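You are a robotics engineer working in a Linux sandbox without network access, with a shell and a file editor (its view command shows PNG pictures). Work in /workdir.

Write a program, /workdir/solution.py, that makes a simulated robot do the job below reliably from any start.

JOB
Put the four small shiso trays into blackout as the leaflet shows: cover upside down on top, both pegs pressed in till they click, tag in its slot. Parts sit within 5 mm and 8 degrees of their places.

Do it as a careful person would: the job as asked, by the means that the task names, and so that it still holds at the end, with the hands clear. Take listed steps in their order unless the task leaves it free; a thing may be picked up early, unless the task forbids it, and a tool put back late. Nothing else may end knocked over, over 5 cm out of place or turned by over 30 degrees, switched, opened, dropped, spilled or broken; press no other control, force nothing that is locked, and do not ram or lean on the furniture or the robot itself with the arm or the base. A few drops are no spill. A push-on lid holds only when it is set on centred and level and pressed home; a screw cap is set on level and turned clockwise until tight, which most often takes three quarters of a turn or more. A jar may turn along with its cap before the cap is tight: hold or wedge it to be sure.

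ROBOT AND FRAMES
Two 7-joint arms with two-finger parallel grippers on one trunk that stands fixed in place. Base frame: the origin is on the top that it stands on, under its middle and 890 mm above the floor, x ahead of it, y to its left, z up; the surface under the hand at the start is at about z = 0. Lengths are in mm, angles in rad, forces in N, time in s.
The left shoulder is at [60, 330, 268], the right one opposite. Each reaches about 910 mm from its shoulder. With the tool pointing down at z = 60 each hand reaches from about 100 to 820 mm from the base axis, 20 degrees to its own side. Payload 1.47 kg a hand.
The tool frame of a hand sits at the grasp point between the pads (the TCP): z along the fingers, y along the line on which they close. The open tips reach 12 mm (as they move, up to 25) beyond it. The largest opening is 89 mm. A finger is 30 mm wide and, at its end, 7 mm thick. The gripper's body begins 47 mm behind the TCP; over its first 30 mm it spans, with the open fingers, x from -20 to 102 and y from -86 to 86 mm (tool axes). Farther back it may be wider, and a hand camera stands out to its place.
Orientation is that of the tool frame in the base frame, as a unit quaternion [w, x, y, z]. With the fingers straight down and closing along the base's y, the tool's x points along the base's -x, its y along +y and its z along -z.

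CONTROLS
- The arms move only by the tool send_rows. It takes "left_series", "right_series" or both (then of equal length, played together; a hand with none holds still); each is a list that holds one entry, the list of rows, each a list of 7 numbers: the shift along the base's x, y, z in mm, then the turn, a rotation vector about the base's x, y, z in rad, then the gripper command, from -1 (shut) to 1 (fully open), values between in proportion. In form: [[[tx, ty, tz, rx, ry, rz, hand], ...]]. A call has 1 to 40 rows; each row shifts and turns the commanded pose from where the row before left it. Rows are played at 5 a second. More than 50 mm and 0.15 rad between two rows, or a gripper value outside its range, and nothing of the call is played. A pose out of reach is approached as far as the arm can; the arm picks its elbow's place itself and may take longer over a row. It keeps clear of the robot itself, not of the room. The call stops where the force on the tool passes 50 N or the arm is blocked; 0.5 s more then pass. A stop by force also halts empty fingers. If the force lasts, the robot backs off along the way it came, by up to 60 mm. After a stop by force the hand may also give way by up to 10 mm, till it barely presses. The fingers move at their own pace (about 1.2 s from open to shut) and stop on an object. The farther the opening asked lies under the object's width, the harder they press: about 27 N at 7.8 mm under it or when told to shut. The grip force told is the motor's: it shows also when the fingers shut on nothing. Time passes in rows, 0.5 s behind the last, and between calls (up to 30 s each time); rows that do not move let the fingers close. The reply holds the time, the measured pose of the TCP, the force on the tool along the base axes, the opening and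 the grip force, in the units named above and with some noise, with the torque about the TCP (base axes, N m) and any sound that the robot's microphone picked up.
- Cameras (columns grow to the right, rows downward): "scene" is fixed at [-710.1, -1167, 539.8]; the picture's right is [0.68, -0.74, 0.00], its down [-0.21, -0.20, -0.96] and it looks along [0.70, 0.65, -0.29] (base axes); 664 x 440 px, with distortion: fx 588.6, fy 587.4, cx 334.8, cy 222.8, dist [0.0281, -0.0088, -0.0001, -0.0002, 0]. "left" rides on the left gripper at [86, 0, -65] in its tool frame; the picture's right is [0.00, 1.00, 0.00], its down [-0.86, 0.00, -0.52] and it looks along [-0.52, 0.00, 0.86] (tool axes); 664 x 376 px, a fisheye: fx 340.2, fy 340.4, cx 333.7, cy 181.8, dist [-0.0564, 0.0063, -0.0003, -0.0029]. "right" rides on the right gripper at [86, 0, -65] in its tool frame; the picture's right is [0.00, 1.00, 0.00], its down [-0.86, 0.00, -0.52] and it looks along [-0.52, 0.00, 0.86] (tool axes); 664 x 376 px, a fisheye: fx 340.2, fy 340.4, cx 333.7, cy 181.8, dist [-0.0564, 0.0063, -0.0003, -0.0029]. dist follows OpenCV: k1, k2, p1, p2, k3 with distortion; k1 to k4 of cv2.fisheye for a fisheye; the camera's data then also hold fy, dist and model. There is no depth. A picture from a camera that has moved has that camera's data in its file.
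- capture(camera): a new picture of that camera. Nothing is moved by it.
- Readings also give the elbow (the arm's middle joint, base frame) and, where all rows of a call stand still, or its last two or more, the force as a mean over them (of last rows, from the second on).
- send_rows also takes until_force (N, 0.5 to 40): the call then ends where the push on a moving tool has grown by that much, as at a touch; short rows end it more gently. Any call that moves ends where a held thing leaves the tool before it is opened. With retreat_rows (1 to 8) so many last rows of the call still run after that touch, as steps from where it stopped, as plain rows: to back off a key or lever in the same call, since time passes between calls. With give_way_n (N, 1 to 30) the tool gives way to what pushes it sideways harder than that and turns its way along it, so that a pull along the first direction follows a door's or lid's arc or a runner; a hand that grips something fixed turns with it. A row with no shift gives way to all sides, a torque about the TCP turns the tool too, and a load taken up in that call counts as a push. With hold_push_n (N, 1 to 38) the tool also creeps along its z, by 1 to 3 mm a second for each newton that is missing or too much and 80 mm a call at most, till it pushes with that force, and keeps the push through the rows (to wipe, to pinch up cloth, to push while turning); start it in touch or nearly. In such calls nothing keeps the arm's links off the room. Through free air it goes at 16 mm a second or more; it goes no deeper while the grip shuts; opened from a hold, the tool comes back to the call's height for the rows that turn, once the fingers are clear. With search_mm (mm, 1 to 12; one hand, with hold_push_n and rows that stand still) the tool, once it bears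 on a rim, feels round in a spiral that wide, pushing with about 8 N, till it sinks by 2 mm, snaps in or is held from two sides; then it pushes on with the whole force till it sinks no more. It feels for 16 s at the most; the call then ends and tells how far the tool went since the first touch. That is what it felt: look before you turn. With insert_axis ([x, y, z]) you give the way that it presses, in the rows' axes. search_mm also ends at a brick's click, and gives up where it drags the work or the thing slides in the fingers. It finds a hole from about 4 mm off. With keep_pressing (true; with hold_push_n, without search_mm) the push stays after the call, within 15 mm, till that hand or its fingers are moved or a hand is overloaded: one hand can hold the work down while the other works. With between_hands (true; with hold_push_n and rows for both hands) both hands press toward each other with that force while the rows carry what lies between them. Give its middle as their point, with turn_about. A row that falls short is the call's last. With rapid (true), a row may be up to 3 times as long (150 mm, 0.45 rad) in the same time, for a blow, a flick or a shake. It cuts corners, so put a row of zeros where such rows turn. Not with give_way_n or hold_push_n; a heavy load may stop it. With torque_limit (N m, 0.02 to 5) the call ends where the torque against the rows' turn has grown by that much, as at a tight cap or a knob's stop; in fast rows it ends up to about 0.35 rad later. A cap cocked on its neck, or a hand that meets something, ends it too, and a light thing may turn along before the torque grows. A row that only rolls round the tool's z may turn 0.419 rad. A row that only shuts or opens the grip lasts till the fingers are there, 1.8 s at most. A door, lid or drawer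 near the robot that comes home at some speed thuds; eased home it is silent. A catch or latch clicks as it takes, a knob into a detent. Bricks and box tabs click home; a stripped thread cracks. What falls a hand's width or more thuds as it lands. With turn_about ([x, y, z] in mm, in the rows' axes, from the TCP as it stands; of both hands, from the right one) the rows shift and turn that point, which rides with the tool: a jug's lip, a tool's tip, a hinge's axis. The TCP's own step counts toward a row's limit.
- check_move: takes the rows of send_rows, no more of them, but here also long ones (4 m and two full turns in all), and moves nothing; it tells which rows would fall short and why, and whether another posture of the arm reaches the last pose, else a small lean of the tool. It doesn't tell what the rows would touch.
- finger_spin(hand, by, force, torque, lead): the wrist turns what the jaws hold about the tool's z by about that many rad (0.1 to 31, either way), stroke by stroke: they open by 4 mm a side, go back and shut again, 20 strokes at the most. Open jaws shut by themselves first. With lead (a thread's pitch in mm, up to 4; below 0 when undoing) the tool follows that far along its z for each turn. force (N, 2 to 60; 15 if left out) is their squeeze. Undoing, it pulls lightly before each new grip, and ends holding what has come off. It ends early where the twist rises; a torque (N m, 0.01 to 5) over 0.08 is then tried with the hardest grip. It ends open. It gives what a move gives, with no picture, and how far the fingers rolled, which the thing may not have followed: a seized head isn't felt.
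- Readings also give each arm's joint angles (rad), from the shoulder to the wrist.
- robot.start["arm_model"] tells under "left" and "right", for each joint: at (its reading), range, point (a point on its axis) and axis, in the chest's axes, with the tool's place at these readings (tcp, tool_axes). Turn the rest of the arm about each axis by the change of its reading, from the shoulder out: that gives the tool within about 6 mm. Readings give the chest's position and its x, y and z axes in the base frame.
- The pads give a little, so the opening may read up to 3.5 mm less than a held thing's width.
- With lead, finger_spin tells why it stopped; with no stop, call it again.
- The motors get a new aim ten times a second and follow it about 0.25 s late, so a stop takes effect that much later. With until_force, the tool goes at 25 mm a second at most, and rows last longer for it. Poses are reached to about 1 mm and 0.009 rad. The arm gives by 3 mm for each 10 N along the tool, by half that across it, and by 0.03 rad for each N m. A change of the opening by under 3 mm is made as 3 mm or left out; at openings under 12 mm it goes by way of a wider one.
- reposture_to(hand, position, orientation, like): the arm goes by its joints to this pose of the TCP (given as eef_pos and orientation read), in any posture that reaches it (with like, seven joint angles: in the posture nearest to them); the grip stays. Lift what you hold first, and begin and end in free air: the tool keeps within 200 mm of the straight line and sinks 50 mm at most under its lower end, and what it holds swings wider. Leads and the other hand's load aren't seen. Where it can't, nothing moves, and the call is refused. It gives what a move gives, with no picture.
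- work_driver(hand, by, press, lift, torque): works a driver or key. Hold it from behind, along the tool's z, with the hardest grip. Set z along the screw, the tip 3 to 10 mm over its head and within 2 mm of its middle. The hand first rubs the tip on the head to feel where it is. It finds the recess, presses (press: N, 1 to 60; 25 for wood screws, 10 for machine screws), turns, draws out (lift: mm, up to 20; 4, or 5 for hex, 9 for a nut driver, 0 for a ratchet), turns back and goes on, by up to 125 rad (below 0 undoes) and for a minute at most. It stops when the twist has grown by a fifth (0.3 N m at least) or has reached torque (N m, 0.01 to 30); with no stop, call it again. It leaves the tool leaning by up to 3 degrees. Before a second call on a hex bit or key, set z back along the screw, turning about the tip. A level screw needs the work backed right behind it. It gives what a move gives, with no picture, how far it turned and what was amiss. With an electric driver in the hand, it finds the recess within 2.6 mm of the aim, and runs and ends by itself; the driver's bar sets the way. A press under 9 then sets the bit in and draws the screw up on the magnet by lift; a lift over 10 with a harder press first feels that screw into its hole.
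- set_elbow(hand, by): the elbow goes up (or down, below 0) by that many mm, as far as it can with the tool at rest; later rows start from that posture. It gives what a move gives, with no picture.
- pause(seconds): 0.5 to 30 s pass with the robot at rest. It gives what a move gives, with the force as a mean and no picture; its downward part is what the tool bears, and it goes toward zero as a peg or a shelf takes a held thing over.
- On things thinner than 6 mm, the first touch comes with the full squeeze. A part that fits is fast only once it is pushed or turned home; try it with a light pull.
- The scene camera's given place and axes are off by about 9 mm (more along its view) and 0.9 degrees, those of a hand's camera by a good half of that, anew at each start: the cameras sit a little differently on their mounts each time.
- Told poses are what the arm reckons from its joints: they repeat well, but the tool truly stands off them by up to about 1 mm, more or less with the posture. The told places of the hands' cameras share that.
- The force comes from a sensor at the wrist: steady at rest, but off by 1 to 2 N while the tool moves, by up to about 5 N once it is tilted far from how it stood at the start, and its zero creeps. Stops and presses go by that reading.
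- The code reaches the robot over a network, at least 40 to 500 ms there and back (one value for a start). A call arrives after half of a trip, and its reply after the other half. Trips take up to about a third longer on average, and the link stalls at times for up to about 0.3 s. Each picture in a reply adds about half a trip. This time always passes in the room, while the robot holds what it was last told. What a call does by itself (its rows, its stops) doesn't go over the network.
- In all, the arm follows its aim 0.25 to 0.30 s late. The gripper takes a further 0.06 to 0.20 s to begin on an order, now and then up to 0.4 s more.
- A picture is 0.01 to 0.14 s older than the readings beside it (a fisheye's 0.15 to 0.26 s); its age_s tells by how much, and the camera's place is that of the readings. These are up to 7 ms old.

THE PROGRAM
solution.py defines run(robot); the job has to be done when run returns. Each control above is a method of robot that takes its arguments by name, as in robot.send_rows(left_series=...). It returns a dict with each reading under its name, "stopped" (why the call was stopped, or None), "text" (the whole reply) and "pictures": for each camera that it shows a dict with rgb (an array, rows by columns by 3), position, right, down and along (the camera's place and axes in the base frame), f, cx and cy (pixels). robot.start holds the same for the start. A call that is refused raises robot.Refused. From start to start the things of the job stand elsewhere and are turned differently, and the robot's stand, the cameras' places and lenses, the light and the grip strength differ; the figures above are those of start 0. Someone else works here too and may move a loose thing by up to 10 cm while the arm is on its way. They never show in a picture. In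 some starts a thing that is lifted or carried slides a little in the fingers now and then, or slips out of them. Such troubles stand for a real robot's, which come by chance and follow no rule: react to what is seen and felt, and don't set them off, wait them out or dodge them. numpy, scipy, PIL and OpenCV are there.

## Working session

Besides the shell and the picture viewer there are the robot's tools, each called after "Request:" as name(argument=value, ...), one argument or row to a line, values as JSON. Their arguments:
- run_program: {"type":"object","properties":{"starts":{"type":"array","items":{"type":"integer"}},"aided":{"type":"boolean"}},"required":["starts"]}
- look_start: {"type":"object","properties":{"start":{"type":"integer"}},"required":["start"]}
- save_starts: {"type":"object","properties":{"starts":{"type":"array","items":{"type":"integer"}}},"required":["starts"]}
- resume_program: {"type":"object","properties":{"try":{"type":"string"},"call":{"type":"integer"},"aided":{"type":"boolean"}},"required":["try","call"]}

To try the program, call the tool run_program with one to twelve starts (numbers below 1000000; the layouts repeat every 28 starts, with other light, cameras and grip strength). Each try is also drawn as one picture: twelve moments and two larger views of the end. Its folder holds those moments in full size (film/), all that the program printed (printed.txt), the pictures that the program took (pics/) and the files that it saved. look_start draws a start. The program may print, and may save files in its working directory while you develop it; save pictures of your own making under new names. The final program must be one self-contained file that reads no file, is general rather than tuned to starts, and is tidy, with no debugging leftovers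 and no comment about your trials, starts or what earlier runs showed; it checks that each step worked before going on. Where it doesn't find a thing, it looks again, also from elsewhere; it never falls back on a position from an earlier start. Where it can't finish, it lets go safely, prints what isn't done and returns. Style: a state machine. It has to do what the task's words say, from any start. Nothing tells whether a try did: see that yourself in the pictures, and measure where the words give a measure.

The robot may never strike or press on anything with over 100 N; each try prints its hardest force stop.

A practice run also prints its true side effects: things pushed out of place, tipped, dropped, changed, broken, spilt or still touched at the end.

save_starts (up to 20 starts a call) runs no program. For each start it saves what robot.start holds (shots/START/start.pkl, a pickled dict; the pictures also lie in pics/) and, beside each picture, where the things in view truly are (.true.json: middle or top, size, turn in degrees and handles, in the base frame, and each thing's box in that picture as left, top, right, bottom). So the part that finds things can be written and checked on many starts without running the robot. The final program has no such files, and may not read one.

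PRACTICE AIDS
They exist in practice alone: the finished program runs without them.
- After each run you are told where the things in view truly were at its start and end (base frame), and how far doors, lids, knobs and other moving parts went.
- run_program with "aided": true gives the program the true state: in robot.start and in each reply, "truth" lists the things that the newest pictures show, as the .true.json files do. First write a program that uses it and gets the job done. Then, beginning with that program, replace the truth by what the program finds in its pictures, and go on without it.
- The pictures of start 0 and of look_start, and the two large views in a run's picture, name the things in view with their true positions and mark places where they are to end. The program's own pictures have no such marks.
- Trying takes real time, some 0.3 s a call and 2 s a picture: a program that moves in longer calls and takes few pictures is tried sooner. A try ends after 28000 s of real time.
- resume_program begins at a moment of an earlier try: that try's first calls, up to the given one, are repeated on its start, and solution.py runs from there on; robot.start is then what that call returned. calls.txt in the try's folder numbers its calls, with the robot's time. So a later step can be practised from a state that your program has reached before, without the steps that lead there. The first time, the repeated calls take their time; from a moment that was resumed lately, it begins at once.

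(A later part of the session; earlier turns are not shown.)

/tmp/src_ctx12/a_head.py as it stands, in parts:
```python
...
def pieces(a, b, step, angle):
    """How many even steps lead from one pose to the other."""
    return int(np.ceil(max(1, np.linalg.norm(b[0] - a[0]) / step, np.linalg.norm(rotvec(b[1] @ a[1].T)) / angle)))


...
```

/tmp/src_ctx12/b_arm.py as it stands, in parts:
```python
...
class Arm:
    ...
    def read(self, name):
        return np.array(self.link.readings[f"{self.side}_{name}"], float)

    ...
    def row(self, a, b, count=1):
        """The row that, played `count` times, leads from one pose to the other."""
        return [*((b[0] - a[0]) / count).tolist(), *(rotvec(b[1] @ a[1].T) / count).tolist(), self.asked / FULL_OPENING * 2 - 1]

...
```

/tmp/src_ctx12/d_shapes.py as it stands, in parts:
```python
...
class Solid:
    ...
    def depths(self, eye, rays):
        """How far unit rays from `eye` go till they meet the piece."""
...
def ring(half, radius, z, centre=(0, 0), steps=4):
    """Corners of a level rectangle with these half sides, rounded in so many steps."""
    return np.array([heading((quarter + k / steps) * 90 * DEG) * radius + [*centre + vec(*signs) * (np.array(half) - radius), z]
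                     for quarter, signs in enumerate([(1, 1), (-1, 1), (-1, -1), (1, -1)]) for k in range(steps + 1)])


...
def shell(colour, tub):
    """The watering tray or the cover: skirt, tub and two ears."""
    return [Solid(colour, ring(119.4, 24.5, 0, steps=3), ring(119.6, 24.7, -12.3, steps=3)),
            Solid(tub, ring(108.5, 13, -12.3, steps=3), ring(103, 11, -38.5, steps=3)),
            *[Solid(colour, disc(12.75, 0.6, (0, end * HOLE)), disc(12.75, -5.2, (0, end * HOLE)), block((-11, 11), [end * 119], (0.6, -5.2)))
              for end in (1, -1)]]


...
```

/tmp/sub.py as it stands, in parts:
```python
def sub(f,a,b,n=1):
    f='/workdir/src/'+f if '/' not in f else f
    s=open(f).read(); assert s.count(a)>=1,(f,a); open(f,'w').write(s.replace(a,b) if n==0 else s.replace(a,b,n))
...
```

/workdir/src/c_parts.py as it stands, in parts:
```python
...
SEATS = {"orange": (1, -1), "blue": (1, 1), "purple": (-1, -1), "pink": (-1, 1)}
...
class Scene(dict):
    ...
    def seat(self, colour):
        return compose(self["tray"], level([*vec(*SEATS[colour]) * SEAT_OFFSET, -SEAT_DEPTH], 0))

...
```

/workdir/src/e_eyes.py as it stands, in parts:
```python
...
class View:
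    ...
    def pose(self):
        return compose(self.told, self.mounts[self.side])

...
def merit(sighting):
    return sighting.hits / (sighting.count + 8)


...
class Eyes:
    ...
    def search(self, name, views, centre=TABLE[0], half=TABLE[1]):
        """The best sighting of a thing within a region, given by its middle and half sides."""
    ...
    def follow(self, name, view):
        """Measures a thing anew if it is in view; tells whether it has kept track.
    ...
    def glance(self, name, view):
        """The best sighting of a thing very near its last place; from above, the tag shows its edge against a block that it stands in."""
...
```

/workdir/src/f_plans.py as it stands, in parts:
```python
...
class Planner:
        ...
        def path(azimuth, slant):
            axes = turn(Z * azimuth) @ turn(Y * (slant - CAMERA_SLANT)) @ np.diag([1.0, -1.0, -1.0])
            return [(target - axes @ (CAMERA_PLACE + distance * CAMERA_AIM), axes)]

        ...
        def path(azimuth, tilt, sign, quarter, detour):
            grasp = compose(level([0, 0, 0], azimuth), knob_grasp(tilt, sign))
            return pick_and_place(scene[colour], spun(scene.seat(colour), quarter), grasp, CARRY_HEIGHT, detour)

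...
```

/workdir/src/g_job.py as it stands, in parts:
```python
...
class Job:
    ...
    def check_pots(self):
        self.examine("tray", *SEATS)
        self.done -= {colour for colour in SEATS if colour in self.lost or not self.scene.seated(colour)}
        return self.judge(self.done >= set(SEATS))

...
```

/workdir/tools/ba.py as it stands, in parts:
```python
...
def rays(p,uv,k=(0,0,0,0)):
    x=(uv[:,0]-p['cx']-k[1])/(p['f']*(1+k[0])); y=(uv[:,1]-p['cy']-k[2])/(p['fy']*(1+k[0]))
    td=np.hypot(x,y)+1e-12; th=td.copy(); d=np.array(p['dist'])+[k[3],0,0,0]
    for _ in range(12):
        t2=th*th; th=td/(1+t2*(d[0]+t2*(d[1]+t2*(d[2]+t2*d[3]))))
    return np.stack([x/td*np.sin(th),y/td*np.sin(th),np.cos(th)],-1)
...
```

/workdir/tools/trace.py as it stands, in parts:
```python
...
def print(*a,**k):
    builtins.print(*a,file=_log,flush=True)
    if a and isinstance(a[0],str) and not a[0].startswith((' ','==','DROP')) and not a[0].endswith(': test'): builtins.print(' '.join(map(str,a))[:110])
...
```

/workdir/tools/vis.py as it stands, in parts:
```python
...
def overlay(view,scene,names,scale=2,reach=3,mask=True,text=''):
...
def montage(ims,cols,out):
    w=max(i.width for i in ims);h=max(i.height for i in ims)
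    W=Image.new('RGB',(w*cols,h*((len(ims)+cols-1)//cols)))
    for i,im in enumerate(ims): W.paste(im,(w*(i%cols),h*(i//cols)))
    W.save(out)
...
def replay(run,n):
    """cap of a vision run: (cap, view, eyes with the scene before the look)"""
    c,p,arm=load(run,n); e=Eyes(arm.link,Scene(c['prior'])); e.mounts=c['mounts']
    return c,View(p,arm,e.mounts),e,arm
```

```bash
cd /workdir && grep -v "GLIDE" runs/051_start111/log.txt | sed -n '/seat_pot orange/,$p' | cut -c1-190 | head -70
```

```text
== seat_pot orange 209.6
   plan left 0.3 tilt 0 args [0.52, 0.0, 1.0, 3.14, 0.0]
   see 17  orange [463.1, 134.9, 8.0] yaw -2 tilt 0 ERR [0.1, -0.1, -0.5] ttilt 0 moved 0.4
      send_rows left 5 249.1 [463.3, 134.9, 80.6] F [-0.1, 0.0, -0.1] w 43.9 []
   see 18  tray [340.1, -129.7, 48.0] yaw 180 tilt 0 ERR [0.1, 0.3, -0.0] ttilt 0 moved 0.9
   see 18  orange [284.7, -75.4, 100.5] yaw -0 tilt 0 ERR [-0.1, -0.4, 0.0] ttilt 0 moved 1.1
      send_rows left 3 264.5 [285.4, -74.5, 86.7] F [-0.4, -0.2, 0.5] w 17.5 ['stopped in row 9 (left hand): TOUCH']
   see 19  tray [339.9, -129.8, 48.0] yaw 180 tilt 0 ERR [-0.1, 0.2, -0.0] ttilt 0 moved 0.2
   see 19  orange [284.8, -74.8, 14.5] yaw -0 tilt 0 ERR [-0.2, 0.4, 0.0] ttilt 0 moved 0.4
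== seat_pot blue 269.6
   plan left 0.3 tilt 9 args [1.05, 0.0, 1.0, 3.14, 0.0]
   see 20  blue [487.3, 276.8, 7.5] yaw 25 tilt 9 ERR [-0.1, -0.4, -0.4] ttilt 9 moved 0.4
      send_rows left 5 287.4 [497.2, 276.4, 79.5] F [-0.3, 0.0, -0.2] w 43.6 []
   see 21  tray [339.6, -129.7, 48.0] yaw -180 tilt 0 ERR [-0.4, 0.2, -0.0] ttilt 0 moved 0.3
   see 21  blue [284.9, -184.4, 101.1] yaw -0 tilt 0 ERR [0.1, -0.3, 0.6] ttilt 1 moved 0.8
      send_rows left 3 302.8 [285.4, -185.0, 86.9] F [-0.2, 0.3, 0.3] w 17.5 ['stopped in row 10 (left hand): TOUCH']
   see 22  tray [339.4, -129.7, 48.0] yaw -180 tilt 0 ERR [-0.6, 0.3, -0.0] ttilt 0 moved 0.2
   see 22  blue [285.5, -184.6, 14.4] yaw -0 tilt 0 ERR [-0.6, 0.3, -0.1] ttilt 0 moved 0.3
== seat_pot purple 308.1
   plan right 0.6 tilt 0 args [5.76, 0.0, 1.0, 3.14, 0.0]
   see 23  purple [285.9, 244.1, 8.0] yaw -1 tilt 0 ERR [0.9, -0.9, -0.5] ttilt 0 moved 1.3
      send_rows right 5 334.8 [285.7, 243.9, 81.3] F [-0.6, 0.0, -0.5] w 43.9 []
      send_rows right  338.6 [285.7, 244.2, 171.8] F [-0.7, -0.1, -0.3] w 0.0 ['stopped in row 5 (right hand): the held thing left the tool; the commanded pose is now the measured one']
seat_pot: stopped in row 5 (right hand): the held thing left the tool; the commanded pose is now the measured one
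== recover purple 338.6
== find_again purple 342.8
   plan right 0.2 tilt 25 args [2.36, 0.0]
   found 24 True 0.93 209 purple [286.4, 245.7, 8.0] yaw -5 tilt 0 ERR [0.4, -1.3, -0.5] ttilt 0
== seat_pot purple 352.7
   plan right 0.5 tilt 0 args [5.76, 0.0, 1.0, 3.14, 0.0]
   see 25  purple [286.3, 246.2, 8.0] yaw -6 tilt 0 ERR [0.3, -0.8, -0.5] ttilt 0 moved 0.5
      send_rows right 5 370.0 [286.2, 246.1, 80.7] F [-0.6, -0.4, 0.0] w 43.6 []
   see 26  tray [340.0, -130.7, 48.0] yaw -180 tilt 0 ERR [0.0, -0.7, -0.0] ttilt 0 moved 1.2
   see 26  purple [394.8, -75.6, 100.5] yaw 0 tilt 1 ERR [-0.5, -0.6, 0.0] ttilt 0 moved 0.6
      send_rows right 3 385.5 [394.8, -75.8, 87.2] F [-0.7, -0.1, -0.3] w 17.5 ['stopped in row 8 (right hand): TOUCH']
   see 27  tray [340.2, -130.5, 48.0] yaw -180 tilt 0 ERR [0.2, -0.5, -0.0] ttilt 0 moved 0.3
   see 27  purple [394.9, -75.7, 14.7] yaw 0 tilt 0 ERR [-0.2, -0.6, 0.2] ttilt 0 moved 0.3
== seat_pot pink 390.7
   plan right 0.2 tilt 0 args [0.0, 0.0, 1.0, 3.14, 0.0]
   see 28  pink [285.4, 104.0, 8.0] yaw 1 tilt 0 ERR [0.4, -1.0, -0.5] ttilt 0 moved 1.1
      send_rows right 5 406.2 [285.8, 104.0, 80.7] F [-0.6, -0.2, -0.3] w 43.6 []
   see 29  tray [340.1, -130.7, 48.0] yaw -180 tilt 0 ERR [0.1, -0.7, -0.0] ttilt 0 moved 0.3
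   see 29  pink [395.4, -185.3, 101.1] yaw -0 tilt 1 ERR [-0.1, -0.0, 0.6] ttilt 1 moved 1.1
      send_rows right 3 419.7 [395.7, -186.2, 87.2] F [-1.1, -0.1, 0.1] w 17.5 ['stopped in row 8 (right hand): TOUCH']
   see 30  tray [340.0, -130.6, 48.0] yaw -180 tilt 0 ERR [0.0, -0.6, -0.0] ttilt 0 moved 0.1
   see 30  pink [394.9, -186.1, 14.9] yaw -0 tilt 0 ERR [-0.1, -0.1, 0.4] ttilt 0 moved 0.3
== check_pots pots 425.0
   plan right 0.2 tilt 25 args [2.36, 0.0]
   see 31  tray [339.9, -131.1, 48.0] yaw 180 tilt 0 ERR [-0.1, -1.1, -0.0] ttilt 0 moved 0.5
   see 31 MISSED orange [285.2, -75.9, 14.0] yaw -180 tilt 0 ERR [0.2, -0.9, -0.5] ttilt 0 moved 0.0
   see 31  blue [285.5, -185.8, 14.0] yaw 180 tilt 0 ERR [-0.5, -0.8, -0.5] ttilt 0 moved 0.4
   see 31  purple [395.0, -76.0, 14.0] yaw 180 tilt 0 ERR [-0.0, -1.0, -0.5] ttilt 0 moved 0.2
   see 31  pink [395.2, -186.5, 14.9] yaw -0 tilt 0 ERR [0.2, -0.5, 0.4] ttilt 0 moved 0.5
== find_again orange 435.1
   plan right 0.1 tilt 25 args [2.36, 0.0]
   plan right 0.3 tilt 20 args [0.44, 0.79]
   plan left 0.3 tilt 20 args [3.3, 0.79]
   plan right 0.4 tilt 20 args [5.81, 0.79]
   plan right 0.2 tilt 20 args [7.63, 0.79]
   plan left 0.3 tilt 20 args [10.14, 0.79]
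   plan left 1.0 tilt 15 args [4.71, 0.17]
   plan left 0.2 tilt 25 args [4.71, 0.0]
   plan left 0.7 tilt 25 args [2.44, 0.0]
   plan left 0.6 tilt 25 args [4.71, 0.0]
   plan left 0.4 tilt 25 args [-0.35, 0.0]
   plan right 0.5 tilt 25 args [-1.92, 0.0]
   plan right 0.1 tilt 25 args [-1.57, 0.0]
   plan right 0.6 tilt 25 args [-0.7, 0.0]
   plan right 0.4 tilt 25 args [-1.57, 0.0]
   plan right 0.6 tilt 25 args [2.44, 0.0]
```

```bash
cd /workdir && for k in 106 107 108 109 110 112 113; do echo "== $k"; grep "^DROP\|== drag_part\|== shift_part" runs/051_start$k/log.txt | cut -c1-150; done
```

```text
== 106
== shift_part peg 1 479.4
DROP peg 1 [323.0, -48.0, 132.0] [([180.0, -52.0, 17.0], -63.0, 90), ([258.0, 12.0, 17.0], 54.0, 90)]
== shift_part peg 1 520.0
== shift_part peg 1 559.3
== shift_part peg 2 685.8
DROP peg 2 [275.0, 49.0, 100.0] [([340.0, -14.0, 17.0], -104.0, 90), ([342.0, -314.0, 54.0], -147.0, 1)]
== shift_part peg 2 732.0
DROP tag [204.0, 80.0, 153.0] [([284.0, 39.0, 33.0], 152.0, 180)]
== drag_part tag 1168.1
== shift_part tag 1221.2
DROP tag [252.0, 218.0, 279.0] [([176.0, 320.0, 2.0], -179.0, 90)]
== 107
DROP peg 2 [231.0, 127.0, 92.0] [([263.0, 132.0, 17.0], -108.0, 90), ([182.0, 112.0, 17.0], -47.0, 90)]
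== shift_part peg 1 604.9
DROP peg 1 [240.0, 137.0, 97.0] [([333.0, -210.0, 54.0], 80.0, 1), ([246.0, 124.0, 17.0], 48.0, 90)]
== shift_part peg 1 645.4
DROP tag [217.0, 98.0, 178.0] [([180.0, 37.0, 10.0], -88.0, 90)]
== shift_part tag 784.9
DROP tag [244.0, -95.0, 286.0] [([198.0, -123.0, 26.0], -1.0, 90)]
== 108
DROP peg 2 [182.0, -196.0, 120.0] [([181.0, 19.0, 17.0], -144.0, 90), ([157.0, -223.0, 11.0], -52.0, 96)]
== shift_part peg 1 565.2
== shift_part peg 2 680.2
== shift_part peg 2 696.9
DROP tag [281.0, -42.0, 230.0] [([316.0, 57.0, 10.0], -80.0, 90)]
DROP tag [309.0, 128.0, 74.0] [([297.0, 161.0, 10.0], -48.0, 90)]
DROP tag [240.0, 189.0, 107.0] [([111.0, 176.0, 2.0], -160.0, 90)]
== shift_part tag 975.8
== shift_part tag 1018.3
== shift_part tag 1060.2
DROP tag [272.0, 169.0, 90.0] [([272.0, 156.0, 10.0], 179.0, 90)]
== shift_part tag 1096.6
DROP tag [280.0, 164.0, 76.0] [([269.0, 147.0, 10.0], 151.0, 90)]
== shift_part tag 1142.1
DROP tag [292.0, 115.0, 85.0] [([279.0, 109.0, 10.0], 105.0, 90)]
== shift_part tag 1219.0
== shift_part tag 1278.4
== shift_part tag 1316.4
== 109
DROP peg 2 [341.0, 359.0, 158.0] [([187.0, 515.0, 29.0], -90.0, 0), ([398.0, 340.0, 17.0], 70.0, 90)]
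DROP peg 1 [227.0, 533.0, 159.0] [([200.0, 545.0, 17.0], -125.0, 90), ([398.0, 340.0, 17.0], 70.0, 90)]
== shift_part peg 1 946.9
== 110
DROP peg 1 [257.0, -1.0, 123.0] [([179.0, 20.0, 17.0], -104.0, 90), ([209.0, 166.0, 17.0], -17.0, 90)]
== shift_part peg 1 468.1
== drag_part peg 2 581.7
== shift_part peg 2 631.5
DROP peg 2 [380.0, 4.0, 165.0] [([139.0, -153.0, 54.0], -175.0, 1), ([435.0, -21.0, 26.0], -10.0, 180)]
== shift_part peg 2 700.3
DROP tag [267.0, 118.0, 166.0] [([271.0, 116.0, 33.0], -135.0, 0)]
== 112
== shift_part peg 1 518.1
DROP peg 1 [328.0, -20.0, 191.0] [([351.0, -42.0, 17.0], 26.0, 90), ([212.0, 110.0, 17.0], 6.0, 90)]
== shift_part peg 2 555.1
DROP peg 2 [489.0, -314.0, 212.0] [([351.0, -42.0, 17.0], 26.0, 90), ([489.0, -277.0, 9.0], -2.0, 90)]
== drag_part peg 2 603.9
== 113
== shift_part peg 1 493.7
DROP peg 1 [280.0, 47.0, 159.0] [([310.0, 9.0, 17.0], 20.0, 90), ([187.0, 147.0, 17.0], 63.0, 90)]
== shift_part peg 2 612.6
DROP peg 2 [227.0, 114.0, 94.0] [([341.0, -46.0, 54.0], -153.0, 1), ([213.0, 155.0, 17.0], 178.0, 90)]
== shift_part peg 2 651.2
== shift_part peg 2 689.9
DROP tag [219.0, 75.0, 147.0] [([239.0, 60.0, 10.0], -103.0, 90)]
DROP tag [167.0, 121.0, 118.0] [([226.0, 137.0, 10.0], -79.0, 90)]
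DROP tag [121.0, 133.0, 122.0] [([-45.0, 87.0, 2.0], -6.0, 90)]
== drag_part tag 928.5
== shift_part tag 1008.2
== shift_part tag 1026.2
DROP tag [140.0, 102.0, 156.0] [([113.0, 107.0, 2.0], 105.0, 90)]
== shift_part tag 1097.2
DROP tag [310.0, 39.0, 178.0] [([340.0, -2.0, 10.0], -135.0, 90)]
== shift_part tag 1163.5
DROP tag [359.0, 44.0, 99.0] [([395.0, 73.0, 10.0], -49.0, 90)]
== shift_part tag 1207.2
```

```bash
cd /workdir && cat > /tmp/v1.py <<'E'
exec(open('/workdir/tools/vis.py').read())
ims=[]
for n in (31,32,33,35):
    c,v,e,arm=replay('051_start111',n)
    for nm in SEATS:
        s=e.glance(nm,v); print(n,nm,round(merit(s),2),s.count)
    ims.append(overlay(v,e.scene,list(SEATS),scale=1.2,text=str(n)))
montage(ims,2,'view/m.png')
E
python3 /tmp/v1.py; sed -n 1,135p src/e_eyes.py; cat src/d_shapes.py | sed -n 1,120p
```

```text
31 orange 0.09 20
31 blue 0.66 19
31 purple 0.65 20
31 pink 0.59 20
32 orange 0.14 31
32 blue 0.71 23
32 purple 0.5 23
32 pink 0.65 23
33 orange 0.25 29
33 blue 0.64 24
33 purple 0.71 34
33 pink 0.37 30
35 orange 0.31 28
35 blue 0.47 32
35 purple 0.48 34
35 pink 0.74 26


# ---------------------------------------------------------------- seeing

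Edges = collections.namedtuple("Edges", "points steps offsets strengths")

LOOKALIKES = {"peg": (*SEATS, *PEGS, "leaflet"), "bottle": ("tray", "leaflet"), "leaflet": ("board",),
              "board": ("tray", "cover", *SEATS)}


class View:
    """A picture of a hand's camera; `mounts` holds for each hand how its camera sits off the place told."""

    def __init__(self, picture, arm, mounts):
        self.picture, self.side, self.mounts, self.f = picture, arm.side, mounts, picture["f"]
        self.rgb = picture["rgb"].astype(np.float32) / 255
        self.paleness = self.rgb.mean(2)
        self.told = arm.pose[0] + arm.pose[1] @ CAMERA_PLACE, np.column_stack([picture[axis] for axis in ("right", "down", "along")])
        self.clear = self.mask_robot(arm)

    @property
    def pose(self):
        return compose(self.told, self.mounts[self.side])

    def project(self, points):
        (eye, axes), lens = self.pose, self.picture
        x, y, z = np.moveaxis((points - eye) @ axes, -1, 0)
        aside = np.hypot(x, y) + 1e-9
        angle = np.minimum(np.arctan2(aside, z), 1.3)
        bent = angle * np.polyval([*lens["dist"][3::-1], 1], angle * angle) / aside
        return np.stack([lens["f"] * x * bent + lens["cx"], lens["fy"] * y * bent + lens["cy"]], -1).astype(np.float32)

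    def behind(self, point, z):
        """The point at height z that shows where the given one does."""
        eye = self.pose[0]
        return eye + (point - eye) * (z - eye[2]) / (point - eye)[2]

    def sample(self, image, points):
        """Values of an image at points (rows, columns, 3) of the room."""
        return cv2.remap(image, self.project(points), None, cv2.INTER_LINEAR)

    def blot(self, mask, spheres):
        eye, axes = self.pose
        local = (spheres[:, :3] - eye) @ axes
        for centre, radius, pixel in zip(local, spheres[:, 3], self.project(spheres[:, :3])):
            distance = np.linalg.norm(centre)
            if distance > 1.5 * radius and centre[2] > 0.3 * distance:
                cv2.circle(mask, pixel.round().astype(int).tolist(), int(self.f * np.arcsin(radius / distance)), 0, -1)

    def mask_robot(self, arm):
        """1 where the picture shows neither the robot nor the dark rim of the lens."""
        mask = np.zeros(self.rgb.shape[:2], np.float32)
        cv2.circle(mask, (int(self.picture["cx"]), int(self.picture["cy"])), int(self.f * 0.99), 1, -1)
        mask[[0, -1]] = mask[:, [0, -1]] = 0
        self.blot(mask, np.column_stack(arm.other.body(shape=hand_spheres(arm.other.opening))))
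        self.blot(mask, np.column_stack(arm.body())[:10])
        gap, tip, (position, axes) = arm.opening / 2, tip_length(arm.opening), arm.pose
        for s in (1, -1):
            for finger in (block((-15.5, 15.5), (s * (gap - 0.5), s * (gap + 8)), (tip + 0.5, tip - 12)),
                           block((-15.5, 15.5), (s * (gap - 0.5), s * (gap + 14)), (tip - 10, tip - 42)),
                           block((-14, 14), (s * (gap + 2), s * (gap + 22)), (tip - 38, tip - 62))):
                cv2.fillConvexPoly(mask, cv2.convexHull(self.project(finger @ axes.T + position).round().astype(np.int32)), 0)
        return mask

    def unexplained(self, scene, name):
        """The clear part of the picture, less what shows things that could be taken for the named one."""
        mask = self.clear.copy()
        for other in LOOKALIKES.get(kind(name), ("leaflet",)):
            if other in scene:
                points = np.vstack([solid.outline((self.pose[0] - scene[other][0]) @ scene[other][1], 0.03)[0] for solid in SHAPES[other]])
                points = points @ scene[other][1].T + scene[other][0]
                points = points[(points - self.pose[0]) @ self.pose[1][:, 2] > 0]
                if len(points):
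                    cv2.fillConvexPoly(mask, cv2.convexHull(self.project(points).round().astype(np.int32)), 0)
        return mask

    def sharpness(self, points):
        """The weight of this view for points: 1 at 400 mm, more from nearer by."""
        return 400 ** 2 / ((points - self.pose[0]) ** 2).sum(-1)

    def depths(self, scene, names, points):
        """How far the rays toward points go till they meet one of the named things."""
        eye = self.pose[0]
        rays, depths = unit(points - eye), np.full(len(points), np.inf)
        for name in names:
            position, axes = scene[name]
            for solid in SHAPES.get(name, ()):
                depths = np.minimum(depths, solid.depths((eye - position) @ axes, rays @ axes))
        return depths

    def shows(self, scene, name, point):
        """Whether a point of a thing is in view, hidden neither by the robot nor by other things."""
        depth = self.depths(scene, scene.keys() - {name}, point[None])[0]
        return self.sample(self.clear, point[None, None]).item() > 0.99 and depth > np.linalg.norm(point - self.pose[0]) - 3

    def outline(self, scene, name):
        """The outline of a thing as far as it should show: points, their steps of one pixel outward, and the piece of each."""
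        eye, (position, axes) = self.pose[0], scene[name]
        found = [(*solid.outline((eye - position) @ axes, 2.5 / self.f), k) for k, solid in enumerate(SHAPES[name]) if solid.colour]
        points, normals = (np.vstack([part[j] for part in found]) @ axes.T for j in (0, 1))
        points, pieces = points + position, np.concatenate([np.full(len(part[0]), part[2]) for part in found])
        distances = np.linalg.norm(points - eye, axis=1)
        steps = normals * distances[:, None] / self.f
        shows = self.sample(self.clear, points[:, None] + steps[:, None] * vec(-3, 3)[:, None]).min(1) > 0.99
        others = [other for other in scene if other != name]
        for offset in (-1.5, 2):
            shows[shows] = self.depths(scene, others, (points + steps * offset)[shows]) > distances[shows] - 1.5
        limits = np.where(np.array([solid.stands_out for solid in SHAPES[name]])[pieces], distances - 1.5, np.inf)
        for k, solid in enumerate(SHAPES[name]):
            shows &= (pieces == k) | (solid.depths((eye - position) @ axes, unit(points + steps * 2 - eye) @ axes) >= limits)
        return points[shows], steps[shows], pieces[shows]

    def edges(self, scene, name, reach):
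        """For each point of the outline, the best fitting edge within `reach` pixels: how far out it lies and how clear it is."""
        points, steps, pieces = self.outline(scene, name)
        offsets, strengths = np.zeros((2, len(points)))
        along = np.arange(-reach - 4, reach + 4.1, 0.5)
        for k in np.unique(pieces):
            rows = np.flatnonzero(pieces == k)
            profile = self.sample(self.rgb, points[rows, None] + steps[rows, None] * along[:, None])
            inside = cv2.blur(likeness(SHAPES[name][k].colour, profile), (5, 1))
            fall = np.minimum(inside[:, 5:-11] - inside[:, 11:-5], 1)
            contrast = np.linalg.norm(profile[:, 7:-9] - profile[:, 9:-7], axis=2)
            fitness = fall * contrast / (contrast + 0.1) * (1 - 0.4 * (along[8:-8] / reach) ** 2)
            best = fitness.argmax(1)
            window = profile[np.arange(len(rows))[:, None], best[:, None] + np.arange(3, 14)]
            swing = window[:, 1:3].mean(1) - window[:, 8:10].mean(1)
            slope = np.maximum(np.einsum("nkc,nc->nk", window[:, :-2] - window[:, 2:], swing), 0) ** 2
            offsets[rows] = along[best + 8] + slope @ np.arange(-2, 2.1, 0.5) / (slope.sum(1) + 1e-12)
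            strengths[rows] = ramp(fall[np.arange(len(rows)), best], 0.12, 0.45)
        return Edges(points, steps, offsets, strengths)


def nudged(pose, twist):
    return pose[0] + twist[:3], turn(twist[3:]) @ pose[1]


# ---------------------------------------------------------------- how the things look

# Hue and its spread in degrees, and the saturation from which a pixel counts in full.
HUES = {"green": (97, 22, 0.5), "orange": (24, 9, 0.5), "yellow": (42, 9, 0.5), "blue": (225, 18, 0.5), "purple": (285, 20, 0.5),
        "pink": (338, 15, 0.5), "moss": (115, 18, 0.3)}


def ramp(value, zero, one):
    return np.clip((value - zero) / (one - zero), 0, 1)


def likeness(colour, rgb):
    """How much pixels (rows, columns, 3; from 0 to 1) look like a colour."""
    hue, saturation, value = cv2.split(cv2.cvtColor(rgb, cv2.COLOR_RGB2HSV))
    if colour in HUES:
        middle, width, vivid = HUES[colour]
        return ramp(np.abs(wrap(hue - middle, 360)), 1.8 * width, width) * ramp(saturation, 0.4 * vivid, vivid) * ramp(value, 0.06, 0.14)
    light = rgb @ np.float32([0.3, 0.5, 0.2])
    if colour == "black":
        return -1.2 * np.log(light + 0.12) - 1.5 * likeness("green", rgb)
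    if colour == "grey":
        return -2.5 * np.log(light + 0.04) * ramp(saturation, 0.5, 0.3)
    return ramp(np.log(light + 0.04), -1.3, -0.3) * ramp(saturation, 0.5, 0.3) * 1.5


class Solid:
    """A convex piece of a thing. Its outline is sought in its colour; one without a colour only hides others.

    A piece that `stands_out` shows also in front of the thing's other pieces."""

    def __init__(self, colour, *corners, stands_out=False):
        corners = np.vstack(corners)
        hull = ConvexHull(corners)
        face, k = np.nonzero(hull.neighbors > np.arange(len(hull.neighbors))[:, None])
        self.colour, self.stands_out, self.middle = colour, stands_out, corners.mean(0)
        self.radius = np.linalg.norm(corners - self.middle, axis=1).max()
        self.planes = np.unique(hull.equations.round(6), axis=0)
        self.sides = hull.equations[[face, hull.neighbors[face, k]]]
        self.ends = corners[[hull.simplices[face, (k + 1) % 3], hull.simplices[face, (k + 2) % 3]]]

    def outline(self, eye, spacing):
        """Points on the outline as seen from `eye`, so many rad apart, and the outward normals there."""
        facing = self.sides @ np.r_[eye, 1] > 0
        a, b = self.ends[:, facing[0] != facing[1]]
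        across = np.cross(unit(a - eye), unit(b - eye))
        lengths = np.linalg.norm(across, axis=1)
        total = np.r_[0, np.cumsum(lengths)]
        at = np.arange(spacing / 2, total[-1], max(spacing, total[-1] / 200))
        k = np.searchsorted(total, at) - 1
        points, normals = a[k] + (b - a)[k] * ((at - total[k]) / lengths[k])[:, None], across[k] / lengths[k, None]
        return points, normals * np.sign(((points - self.middle) * normals).sum(1, keepdims=True))

    def depths(self, eye, rays):
        """How far unit rays from `eye` go till they meet the piece."""
        depths, offset = np.full(len(rays), np.inf), self.middle - eye
        near = np.flatnonzero(np.maximum(rays @ offset, 0) ** 2 >= offset @ offset - self.radius ** 2)
        if len(near):
            rate = rays[near] @ self.planes[:, :3].T
            at = -(self.planes @ np.r_[eye, 1]) / np.where(rate == 0, 1e-12, rate)
            first, last = np.where(rate < 0, at, -np.inf).max(1), np.where(rate < 0, np.inf, at).min(1)
            depths[near] = np.where((first < last) & (first > 0), first, np.inf)
        return depths


def ring(half, radius, z, centre=(0, 0), steps=4):
    """Corners of a level rectangle with these half sides, rounded in so many steps."""
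    return np.array([heading((quarter + k / steps) * 90 * DEG) * radius + [*centre + vec(*signs) * (np.array(half) - radius), z]
                     for quarter, signs in enumerate([(1, 1), (-1, 1), (-1, -1), (1, -1)]) for k in range(steps + 1)])


def disc(radius, z, centre=(0, 0)):
    return ring(radius, radius, z, centre, 5)


def block(xs, ys, zs):
    return np.array(list(itertools.product(xs, ys, zs)), float)


def shell(colour, tub):
    """The watering tray or the cover: skirt, tub and two ears."""
    return [Solid(colour, ring(119.4, 24.5, 0, steps=3), ring(119.6, 24.7, -12.3, steps=3)),
            Solid(tub, ring(108.5, 13, -12.3, steps=3), ring(103, 11, -38.5, steps=3)),
            *[Solid(colour, disc(12.75, 0.6, (0, end * HOLE)), disc(12.75, -5.2, (0, end * HOLE)), block((-11, 11), [end * 119], (0.6, -5.2)))
              for end in (1, -1)]]


def pot(colour):
    """A small tray: rim, tub, knob and seedlings."""
    return [Solid(colour, ring(53.1, 21.6, 29.8, steps=3), ring(53.5, 22, 26.9, steps=3)), Solid(None, ring(46, 14, 26.9), ring(43, 14, 0)),
            Solid(colour, disc(9, 63), disc(6, 30), stands_out=True), Solid(None, ring(40, 10, 30), ring(38, 10, 42))]


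@functools.lru_cache
def lettering(step):
    """The print on either face of the tag's plate, without the plate's rim, in pixels of `step` mm."""
    face = np.ones((240, 420), np.float32)
    words = [("S", 24, 96), ("H", 108, 181), ("I", 195, 213), ("S", 228, 300), ("O", 305, 394), ("DARK", 27, 180), ("2", 197, 228), ("DAYS", 244, 392)]
    for k, (word, left, right) in enumerate(words):
        top, bottom = (17, 104) if k < 5 else (165, 207)
        ink = cv2.putText(np.zeros((120, 400), np.uint8), word, (10, 100), cv2.FONT_HERSHEY_SIMPLEX, 3, 255, 13)
        x, y, width, height = cv2.boundingRect(ink)
        face[top:bottom, left:right] -= cv2.resize(ink[y:y + height, x:x + width], (right - left, bottom - top)) / 255
    return cv2.resize(face, None, fx=0.1 / step, fy=0.1 / step, interpolation=cv2.INTER_AREA)


GRAIN = np.random.default_rng(0).normal(0, 0.008, (128, 128)).astype(np.float32)
SHAPES = {
    "tray": shell("green", None) + [Solid("green", block((124, 137), (-9.7, 9.7), (1.2, -26.5))), Solid("green", block((119, 125), (-9.7, 9.7), (1.2, -10)))],
    "cover": shell("black", "black"),
    **{colour: pot(colour) for colour in SEATS},
    **dict.fromkeys(PEGS, [Solid("yellow", disc(9.25, -0.2), disc(7.8, 9)), Solid("yellow", disc(7.8, 9), disc(9.25, 16.2), disc(8.45, 18.4)),
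                           Solid("yellow", disc(3.7, 0), disc(3.7, -12.7), disc(1.5, -17.65))]),
    "tag": [Solid("white", block((-1.5, 1.5), (-23, 23), (22, 50))), Solid(None, block((-1.5, 1.5), (-5, 5), (0, 22)))],
    "board": [Solid("white", ring((160.3, 460.3), 14, 0), ring((160.3, 460.3), 14, -1)),
              Solid("grey", block((-150, -126.4), (235, 335), (0, 20.5)), stands_out=True),
              Solid("grey", block((-145.3, -131.3), (389.7, 410.5), (0, 26.3)), stands_out=True)],
    "leaflet": [Solid("white", block((0, 1), (-211, 211), (0, 304)) @ LEAFLET_LEAN.T)],
    "bottle": [Solid("moss", [(x, y, z) for x, z in ((-33.6, 208), (-33.6, 228.3), (37, 225), (48, 190)) for y in (-11.4, 11.4)])]}
```

View /workdir/view/m.png

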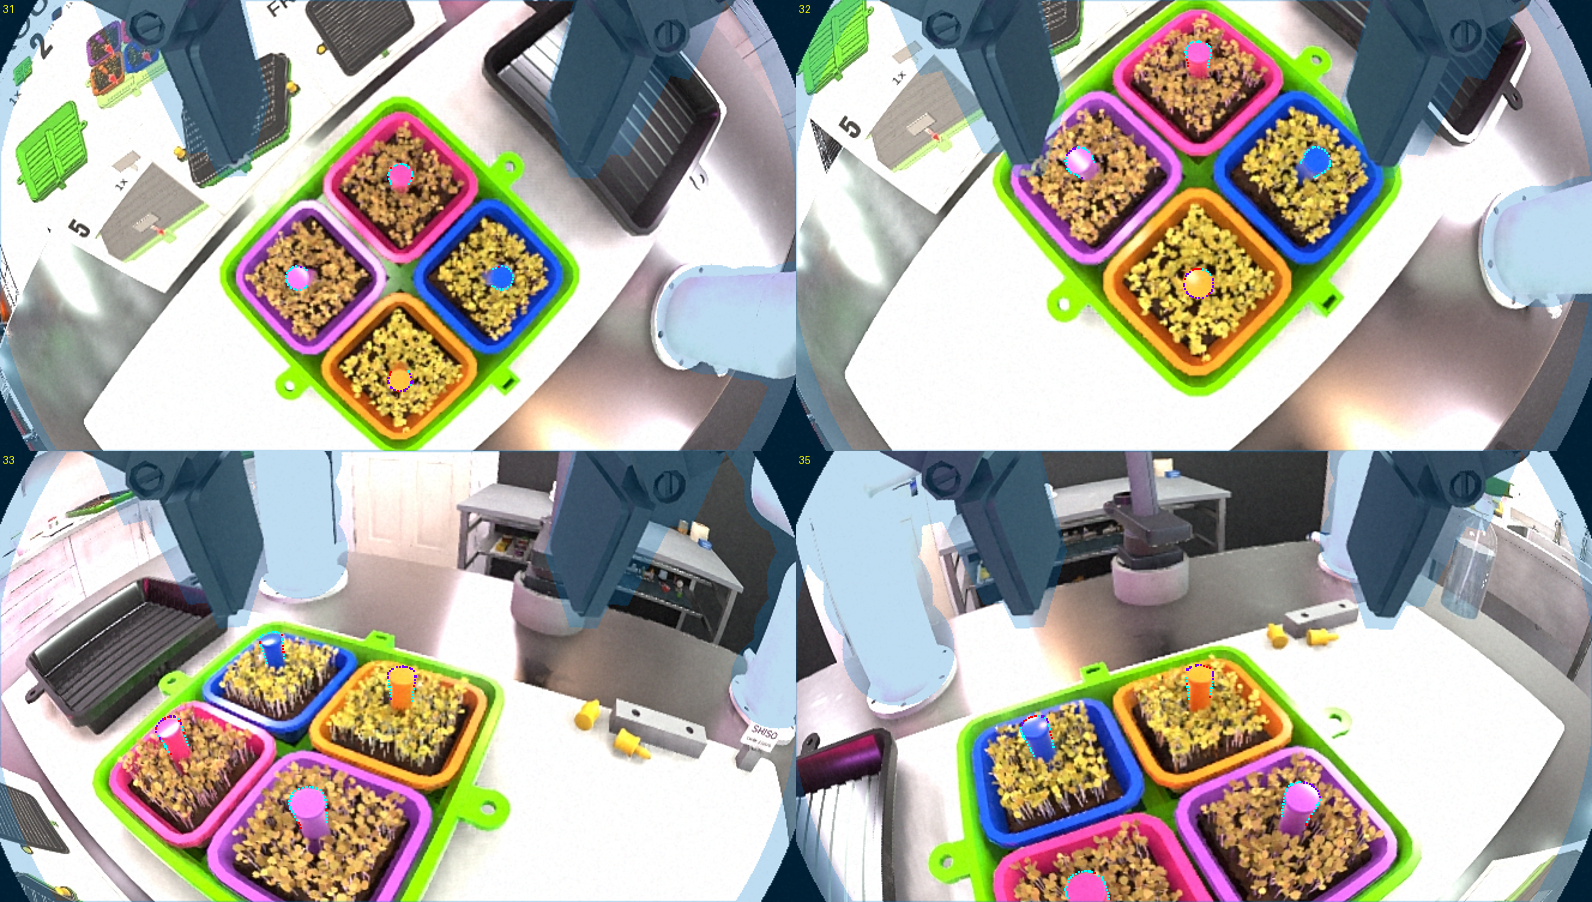

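```bash
cd /workdir && cat > /tmp/v2.py <<'E'
exec(open('/workdir/tools/vis.py').read())
import re,sys
runs=sorted(os.path.basename(d) for p in ('044','046','047','049','051') for d in glob.glob(f'/workdir/runs/{p}_start*'))
out=[]
for run in runs[int(sys.argv[1])::2]:
    log=open(f'/workdir/runs/{run}/log.txt').read(); m=re.search(r'== check_pots.*?see (\d+)',log,re.S)
    if not m: continue
    c,v,e,arm=replay(run,int(m.group(1))); e.follow('tray',v); row=[]
    for nm in SEATS:
        s=e.glance(nm,v); T=[t for t in c['truth'] if 'shiso' in t['name']]; t=min(T,key=lambda t:np.linalg.norm(t['centre'][:2]-s.pose[0][:2]))
        row.append(f"{merit(s):.2f}/{s.count:3d}/{np.linalg.norm((s.pose[0]-e.scene.seat(nm)[0])[:2]):.1f}")
    print(run,*row)
E
(python3 /tmp/v2.py 0 > /tmp/a0 & python3 /tmp/v2.py 1 > /tmp/a1; wait); sort /tmp/a0 /tmp/a1 > /tmp/before.txt
cat > /tmp/e4.py <<'E'
exec(open('/tmp/sub.py').read())
sub('d_shapes.py','''    A piece that `stands_out` shows also in front of the thing's other pieces."""

    def __init__(self, colour, *corners, stands_out=False):''','''    A piece that `stands_out` shows also in front of the thing's other pieces; `opening` is the half side of a square hole in its top."""

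    def __init__(self, colour, *corners, stands_out=False, opening=0):''')
sub('d_shapes.py','self.colour, self.stands_out, self.middle = colour, stands_out, corners.mean(0)','self.colour, self.stands_out, self.opening, self.middle = colour, stands_out, opening, corners.mean(0)')
sub('d_shapes.py','''            depths[near] = np.where((first < last) & (first > 0), first, np.inf)''','''            solid = np.abs(eye[:2] + rays[near, :2] * first[:, None]).max(1) >= self.opening if self.opening else True
            depths[near] = np.where((first < last) & (first > 0) & solid, first, np.inf)''')
sub('d_shapes.py','def shell(colour, tub):','def shell(colour, tub, opening):')
sub('d_shapes.py','ring(119.6, 24.7, -12.3, steps=3)),','ring(119.6, 24.7, -12.3, steps=3), opening=opening),')
sub('d_shapes.py','shell("green", None)','shell("green", None, 110)')
sub('d_shapes.py','shell("black", "black")','shell("black", "black", 0)')
E
python3 /tmp/e4.py; (python3 /tmp/v2.py 0 > /tmp/a0 & python3 /tmp/v2.py 1 > /tmp/a1; wait); sort /tmp/a0 /tmp/a1 > /tmp/after.txt; paste -d'|' /tmp/before.txt <(cut -d' ' -f2- /tmp/after.txt)
```

```text
044_start56 0.61/ 19/0.7 0.70/ 21/0.5 0.63/ 19/0.6 0.62/ 19/0.3|0.86/141/1.1 0.91/167/0.5 0.70/165/0.7 0.91/165/0.3
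044_start57 0.58/ 20/1.5 0.69/ 19/1.1 0.68/ 20/0.8 0.65/ 20/0.0|0.85/146/1.5 0.92/143/1.0 0.74/169/1.3 0.92/169/0.2
044_start58 0.56/ 19/1.3 0.67/ 19/0.8 0.69/ 20/0.8 0.63/ 19/1.0|0.89/169/1.5 0.84/169/0.5 0.89/170/1.0 0.93/169/0.9
044_start59 0.64/ 20/0.2 0.70/ 20/0.5 0.69/ 20/0.4 0.66/ 20/1.0|0.90/168/0.2 0.91/143/0.7 0.84/160/0.5 0.86/170/1.0
044_start60 0.64/ 19/0.6 0.70/ 20/0.3 0.68/ 19/0.1 0.69/ 19/0.8|0.89/170/0.7 0.93/171/0.2 0.91/171/0.3 0.85/170/1.1
044_start61 0.52/ 18/1.1 0.69/ 20/0.7 0.69/ 19/0.8 0.63/ 18/0.5|0.89/164/1.1 0.92/166/0.8 0.93/166/0.8 0.92/164/0.3
044_start62 0.67/ 20/0.2 0.69/ 20/0.6 0.70/ 20/1.3 0.68/ 19/0.3|0.84/168/0.4 0.92/168/0.8 0.80/157/1.0 0.92/167/0.4
044_start63 0.45/ 21/0.3 0.69/ 19/2.1 0.68/ 20/1.2 0.69/ 20/1.1|0.75/144/1.2 0.92/171/2.2 0.64/141/1.4 0.80/172/1.0
044_start64 0.56/ 19/1.0 0.67/ 18/1.5 0.70/ 19/1.1 0.65/ 18/0.4|0.81/140/0.6 0.91/163/1.2 0.82/164/1.1 0.88/163/0.2
044_start65 0.60/ 19/1.5 0.70/ 20/0.8 0.67/ 20/0.7 0.66/ 19/0.3|0.84/145/1.6 0.94/168/1.3 0.65/157/1.1 0.89/168/0.6
044_start66 0.57/ 19/0.8 0.69/ 19/0.4 0.69/ 19/0.5 0.69/ 20/0.9|0.91/169/1.0 0.92/169/0.3 0.89/170/0.9 0.93/170/0.7
044_start67 0.63/ 20/1.0 0.67/ 21/0.0 0.68/ 20/0.6 0.63/ 20/0.5|0.90/145/0.9 0.88/144/0.5 0.64/168/0.9 0.88/168/0.8
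046_start68 0.66/ 19/0.6 0.66/ 19/0.5 0.69/ 20/0.9 0.68/ 20/1.1|0.88/168/1.1 0.90/168/0.5 0.84/152/1.4 0.81/163/1.1
046_start69 0.66/ 20/0.3 0.67/ 19/0.6 0.69/ 20/0.1 0.68/ 18/1.7|0.91/166/0.2 0.89/168/0.7 0.92/167/0.4 0.83/144/1.6
046_start70 0.55/ 18/0.5 0.66/ 21/0.4 0.66/ 19/1.2 0.67/ 20/1.0|0.84/147/0.5 0.91/166/0.6 0.67/142/1.6 0.91/166/1.0
046_start71 0.63/ 21/0.8 0.68/ 19/0.9 0.67/ 20/0.6 0.68/ 20/0.6|0.87/170/0.7 0.93/166/1.0 0.69/169/1.2 0.90/168/0.5
046_start72 0.67/ 20/1.0 0.70/ 20/0.1 0.70/ 20/0.8 0.69/ 22/0.7|0.85/172/1.1 0.91/172/0.3 0.89/147/0.9 0.90/175/0.4
046_start73 0.64/ 20/1.1 0.68/ 19/0.2 0.66/ 20/0.4 0.70/ 21/1.0|0.89/148/1.3 0.90/171/0.4 0.87/172/0.7 0.88/172/1.0
046_start74 0.58/ 20/0.5 0.67/ 18/0.5 0.69/ 20/0.8 0.67/ 18/1.1|0.80/167/0.7 0.90/166/0.4 0.88/166/1.3 0.92/165/1.1
046_start75 0.67/ 21/0.7 0.69/ 20/0.5 0.70/ 20/0.6 0.67/ 19/0.6|0.88/157/0.5 0.92/162/0.2 0.86/148/0.5 0.87/168/0.5
046_start76 0.58/ 20/1.0 0.70/ 20/0.8 0.69/ 20/0.9 0.65/ 20/0.5|0.89/157/1.3 0.91/168/0.6 0.69/144/1.6 0.89/167/0.7
046_start77 0.65/ 20/0.9 0.65/ 19/0.7 0.70/ 20/0.5 0.67/ 19/0.7|0.91/169/0.6 0.87/167/0.8 0.90/169/0.9 0.92/168/0.6
046_start78 0.67/ 20/0.5 0.68/ 20/0.9 0.70/ 20/0.2 0.65/ 19/0.5|0.91/168/0.2 0.90/162/0.9 0.83/169/0.1 0.93/168/0.4
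046_start79 0.56/ 19/0.7 0.69/ 19/0.5 0.69/ 19/0.7 0.65/ 20/0.4|0.85/156/0.9 0.91/168/0.4 0.80/169/1.3 0.93/171/0.4
047_start80 0.68/ 20/0.2 0.68/ 19/0.5 0.70/ 20/0.6 0.69/ 20/0.3|0.89/168/0.3 0.91/167/0.7 0.71/169/0.7 0.87/169/0.7
047_start81 0.66/ 19/0.6 0.69/ 20/0.4 0.70/ 20/0.3 0.68/ 20/0.2|0.87/166/0.1 0.93/168/0.4 0.85/167/0.8 0.88/168/0.3
047_start82 0.67/ 20/0.1 0.69/ 20/0.5 0.67/ 20/0.9 0.67/ 18/0.9|0.86/167/0.2 0.86/167/0.5 0.92/167/1.3 0.92/165/1.0
047_start83 0.65/ 19/0.6 0.69/ 21/0.9 0.66/ 20/1.1 0.67/ 19/1.0|0.86/144/0.8 0.91/155/1.0 0.61/146/1.9 0.89/170/0.9
047_start84 0.61/ 19/1.3 0.68/ 19/1.5 0.69/ 20/0.9 0.67/ 19/1.1|0.88/165/1.0 0.92/161/1.6 0.84/166/1.3 0.91/165/0.8
047_start85 0.65/ 20/0.9 0.66/ 20/0.5 0.69/ 20/0.7 0.66/ 19/0.9|0.93/168/0.9 0.90/168/0.4 0.90/168/0.8 0.91/168/0.7
047_start86 0.57/ 20/0.5 0.69/ 20/0.6 0.68/ 20/0.5 0.65/ 20/1.0|0.89/161/0.4 0.91/168/0.9 0.85/169/0.3 0.92/169/1.0
047_start87 0.60/ 19/0.8 0.71/ 21/0.8 0.61/ 19/0.3 0.63/ 20/1.3|0.82/166/0.7 0.93/167/0.7 0.61/142/0.6 0.90/165/1.2
049_start100 0.61/ 20/1.0 0.68/ 21/0.6 0.70/ 20/0.6 0.68/ 22/1.2|0.85/173/1.1 0.87/173/1.2 0.91/173/0.7 0.90/149/0.9
049_start101 0.63/ 20/1.1 0.72/ 22/0.4 0.68/ 20/0.5 0.69/ 20/1.1|0.90/141/1.3 0.90/170/0.4 0.92/167/1.1 0.90/163/1.3
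049_start94 0.60/ 20/0.9 0.70/ 21/0.6 0.70/ 20/0.1 0.69/ 20/0.5|0.87/168/0.8 0.89/170/0.3 0.73/149/0.6 0.92/168/0.7
049_start95 0.57/ 20/1.2 0.69/ 20/0.4 0.69/ 20/0.8 0.66/ 20/0.7|0.89/172/0.8 0.89/171/0.1 0.82/172/1.0 0.91/171/0.7
049_start96 0.67/ 20/1.0 0.66/ 20/1.0 0.68/ 20/0.4 0.68/ 19/0.2|0.88/143/1.4 0.90/142/1.2 0.83/168/0.3 0.91/144/0.5
049_start97 0.68/ 19/0.4 0.70/ 20/0.8 0.68/ 20/0.7 0.69/ 20/0.2|0.92/159/0.4 0.87/168/1.0 0.91/167/0.9 0.78/168/0.4
049_start98 0.60/ 20/0.5 0.66/ 21/0.9 0.68/ 20/0.8 0.65/ 19/0.4|0.86/166/1.0 0.93/169/1.0 0.70/167/1.0 0.88/167/0.6
049_start99 0.54/ 20/0.6 0.68/ 19/1.2 0.67/ 20/0.9 0.66/ 19/0.4|0.88/164/0.6 0.92/166/1.2 0.67/156/1.3 0.91/168/0.2
051_start106 0.31/ 20/0.7 0.68/ 21/0.5 0.61/ 20/0.3 0.66/ 20/0.4|0.79/169/0.8 0.92/169/0.8 0.60/168/0.3 0.87/144/0.7
051_start107 0.57/ 19/1.5 0.68/ 20/1.3 0.69/ 19/0.5 0.66/ 20/0.8|0.86/141/1.4 0.91/145/1.3 0.73/168/0.6 0.89/170/0.7
051_start108 0.63/ 19/0.5 0.70/ 22/0.1 0.69/ 19/1.0 0.68/ 20/1.2|0.91/168/0.2 0.87/172/0.1 0.65/161/1.3 0.90/169/0.9
051_start109 0.59/ 20/0.8 0.67/ 18/1.1 0.67/ 18/0.9 0.67/ 19/1.0|0.89/164/0.5 0.93/137/1.0 0.77/162/1.3 0.91/141/1.1
051_start110 0.61/ 20/1.1 0.68/ 20/0.4 0.67/ 19/0.8 0.69/ 19/1.2|0.90/166/1.2 0.87/158/0.3 0.89/166/0.2 0.92/142/1.0
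051_start111 0.09/ 20/0.3 0.66/ 19/0.5 0.65/ 20/0.4 0.59/ 20/0.8|0.51/168/0.8 0.91/167/0.5 0.63/169/0.5 0.86/169/0.9
051_start112 0.58/ 19/0.2 0.70/ 20/0.1 0.69/ 19/1.2 0.66/ 19/0.9|0.80/141/0.2 0.92/155/0.5 0.70/141/1.8 0.88/165/1.2
051_start113 0.66/ 20/0.7 0.67/ 19/0.5 0.69/ 20/0.6 0.67/ 19/0.6|0.87/170/0.4 0.84/170/0.7 0.73/171/1.3 0.90/167/1.1
```

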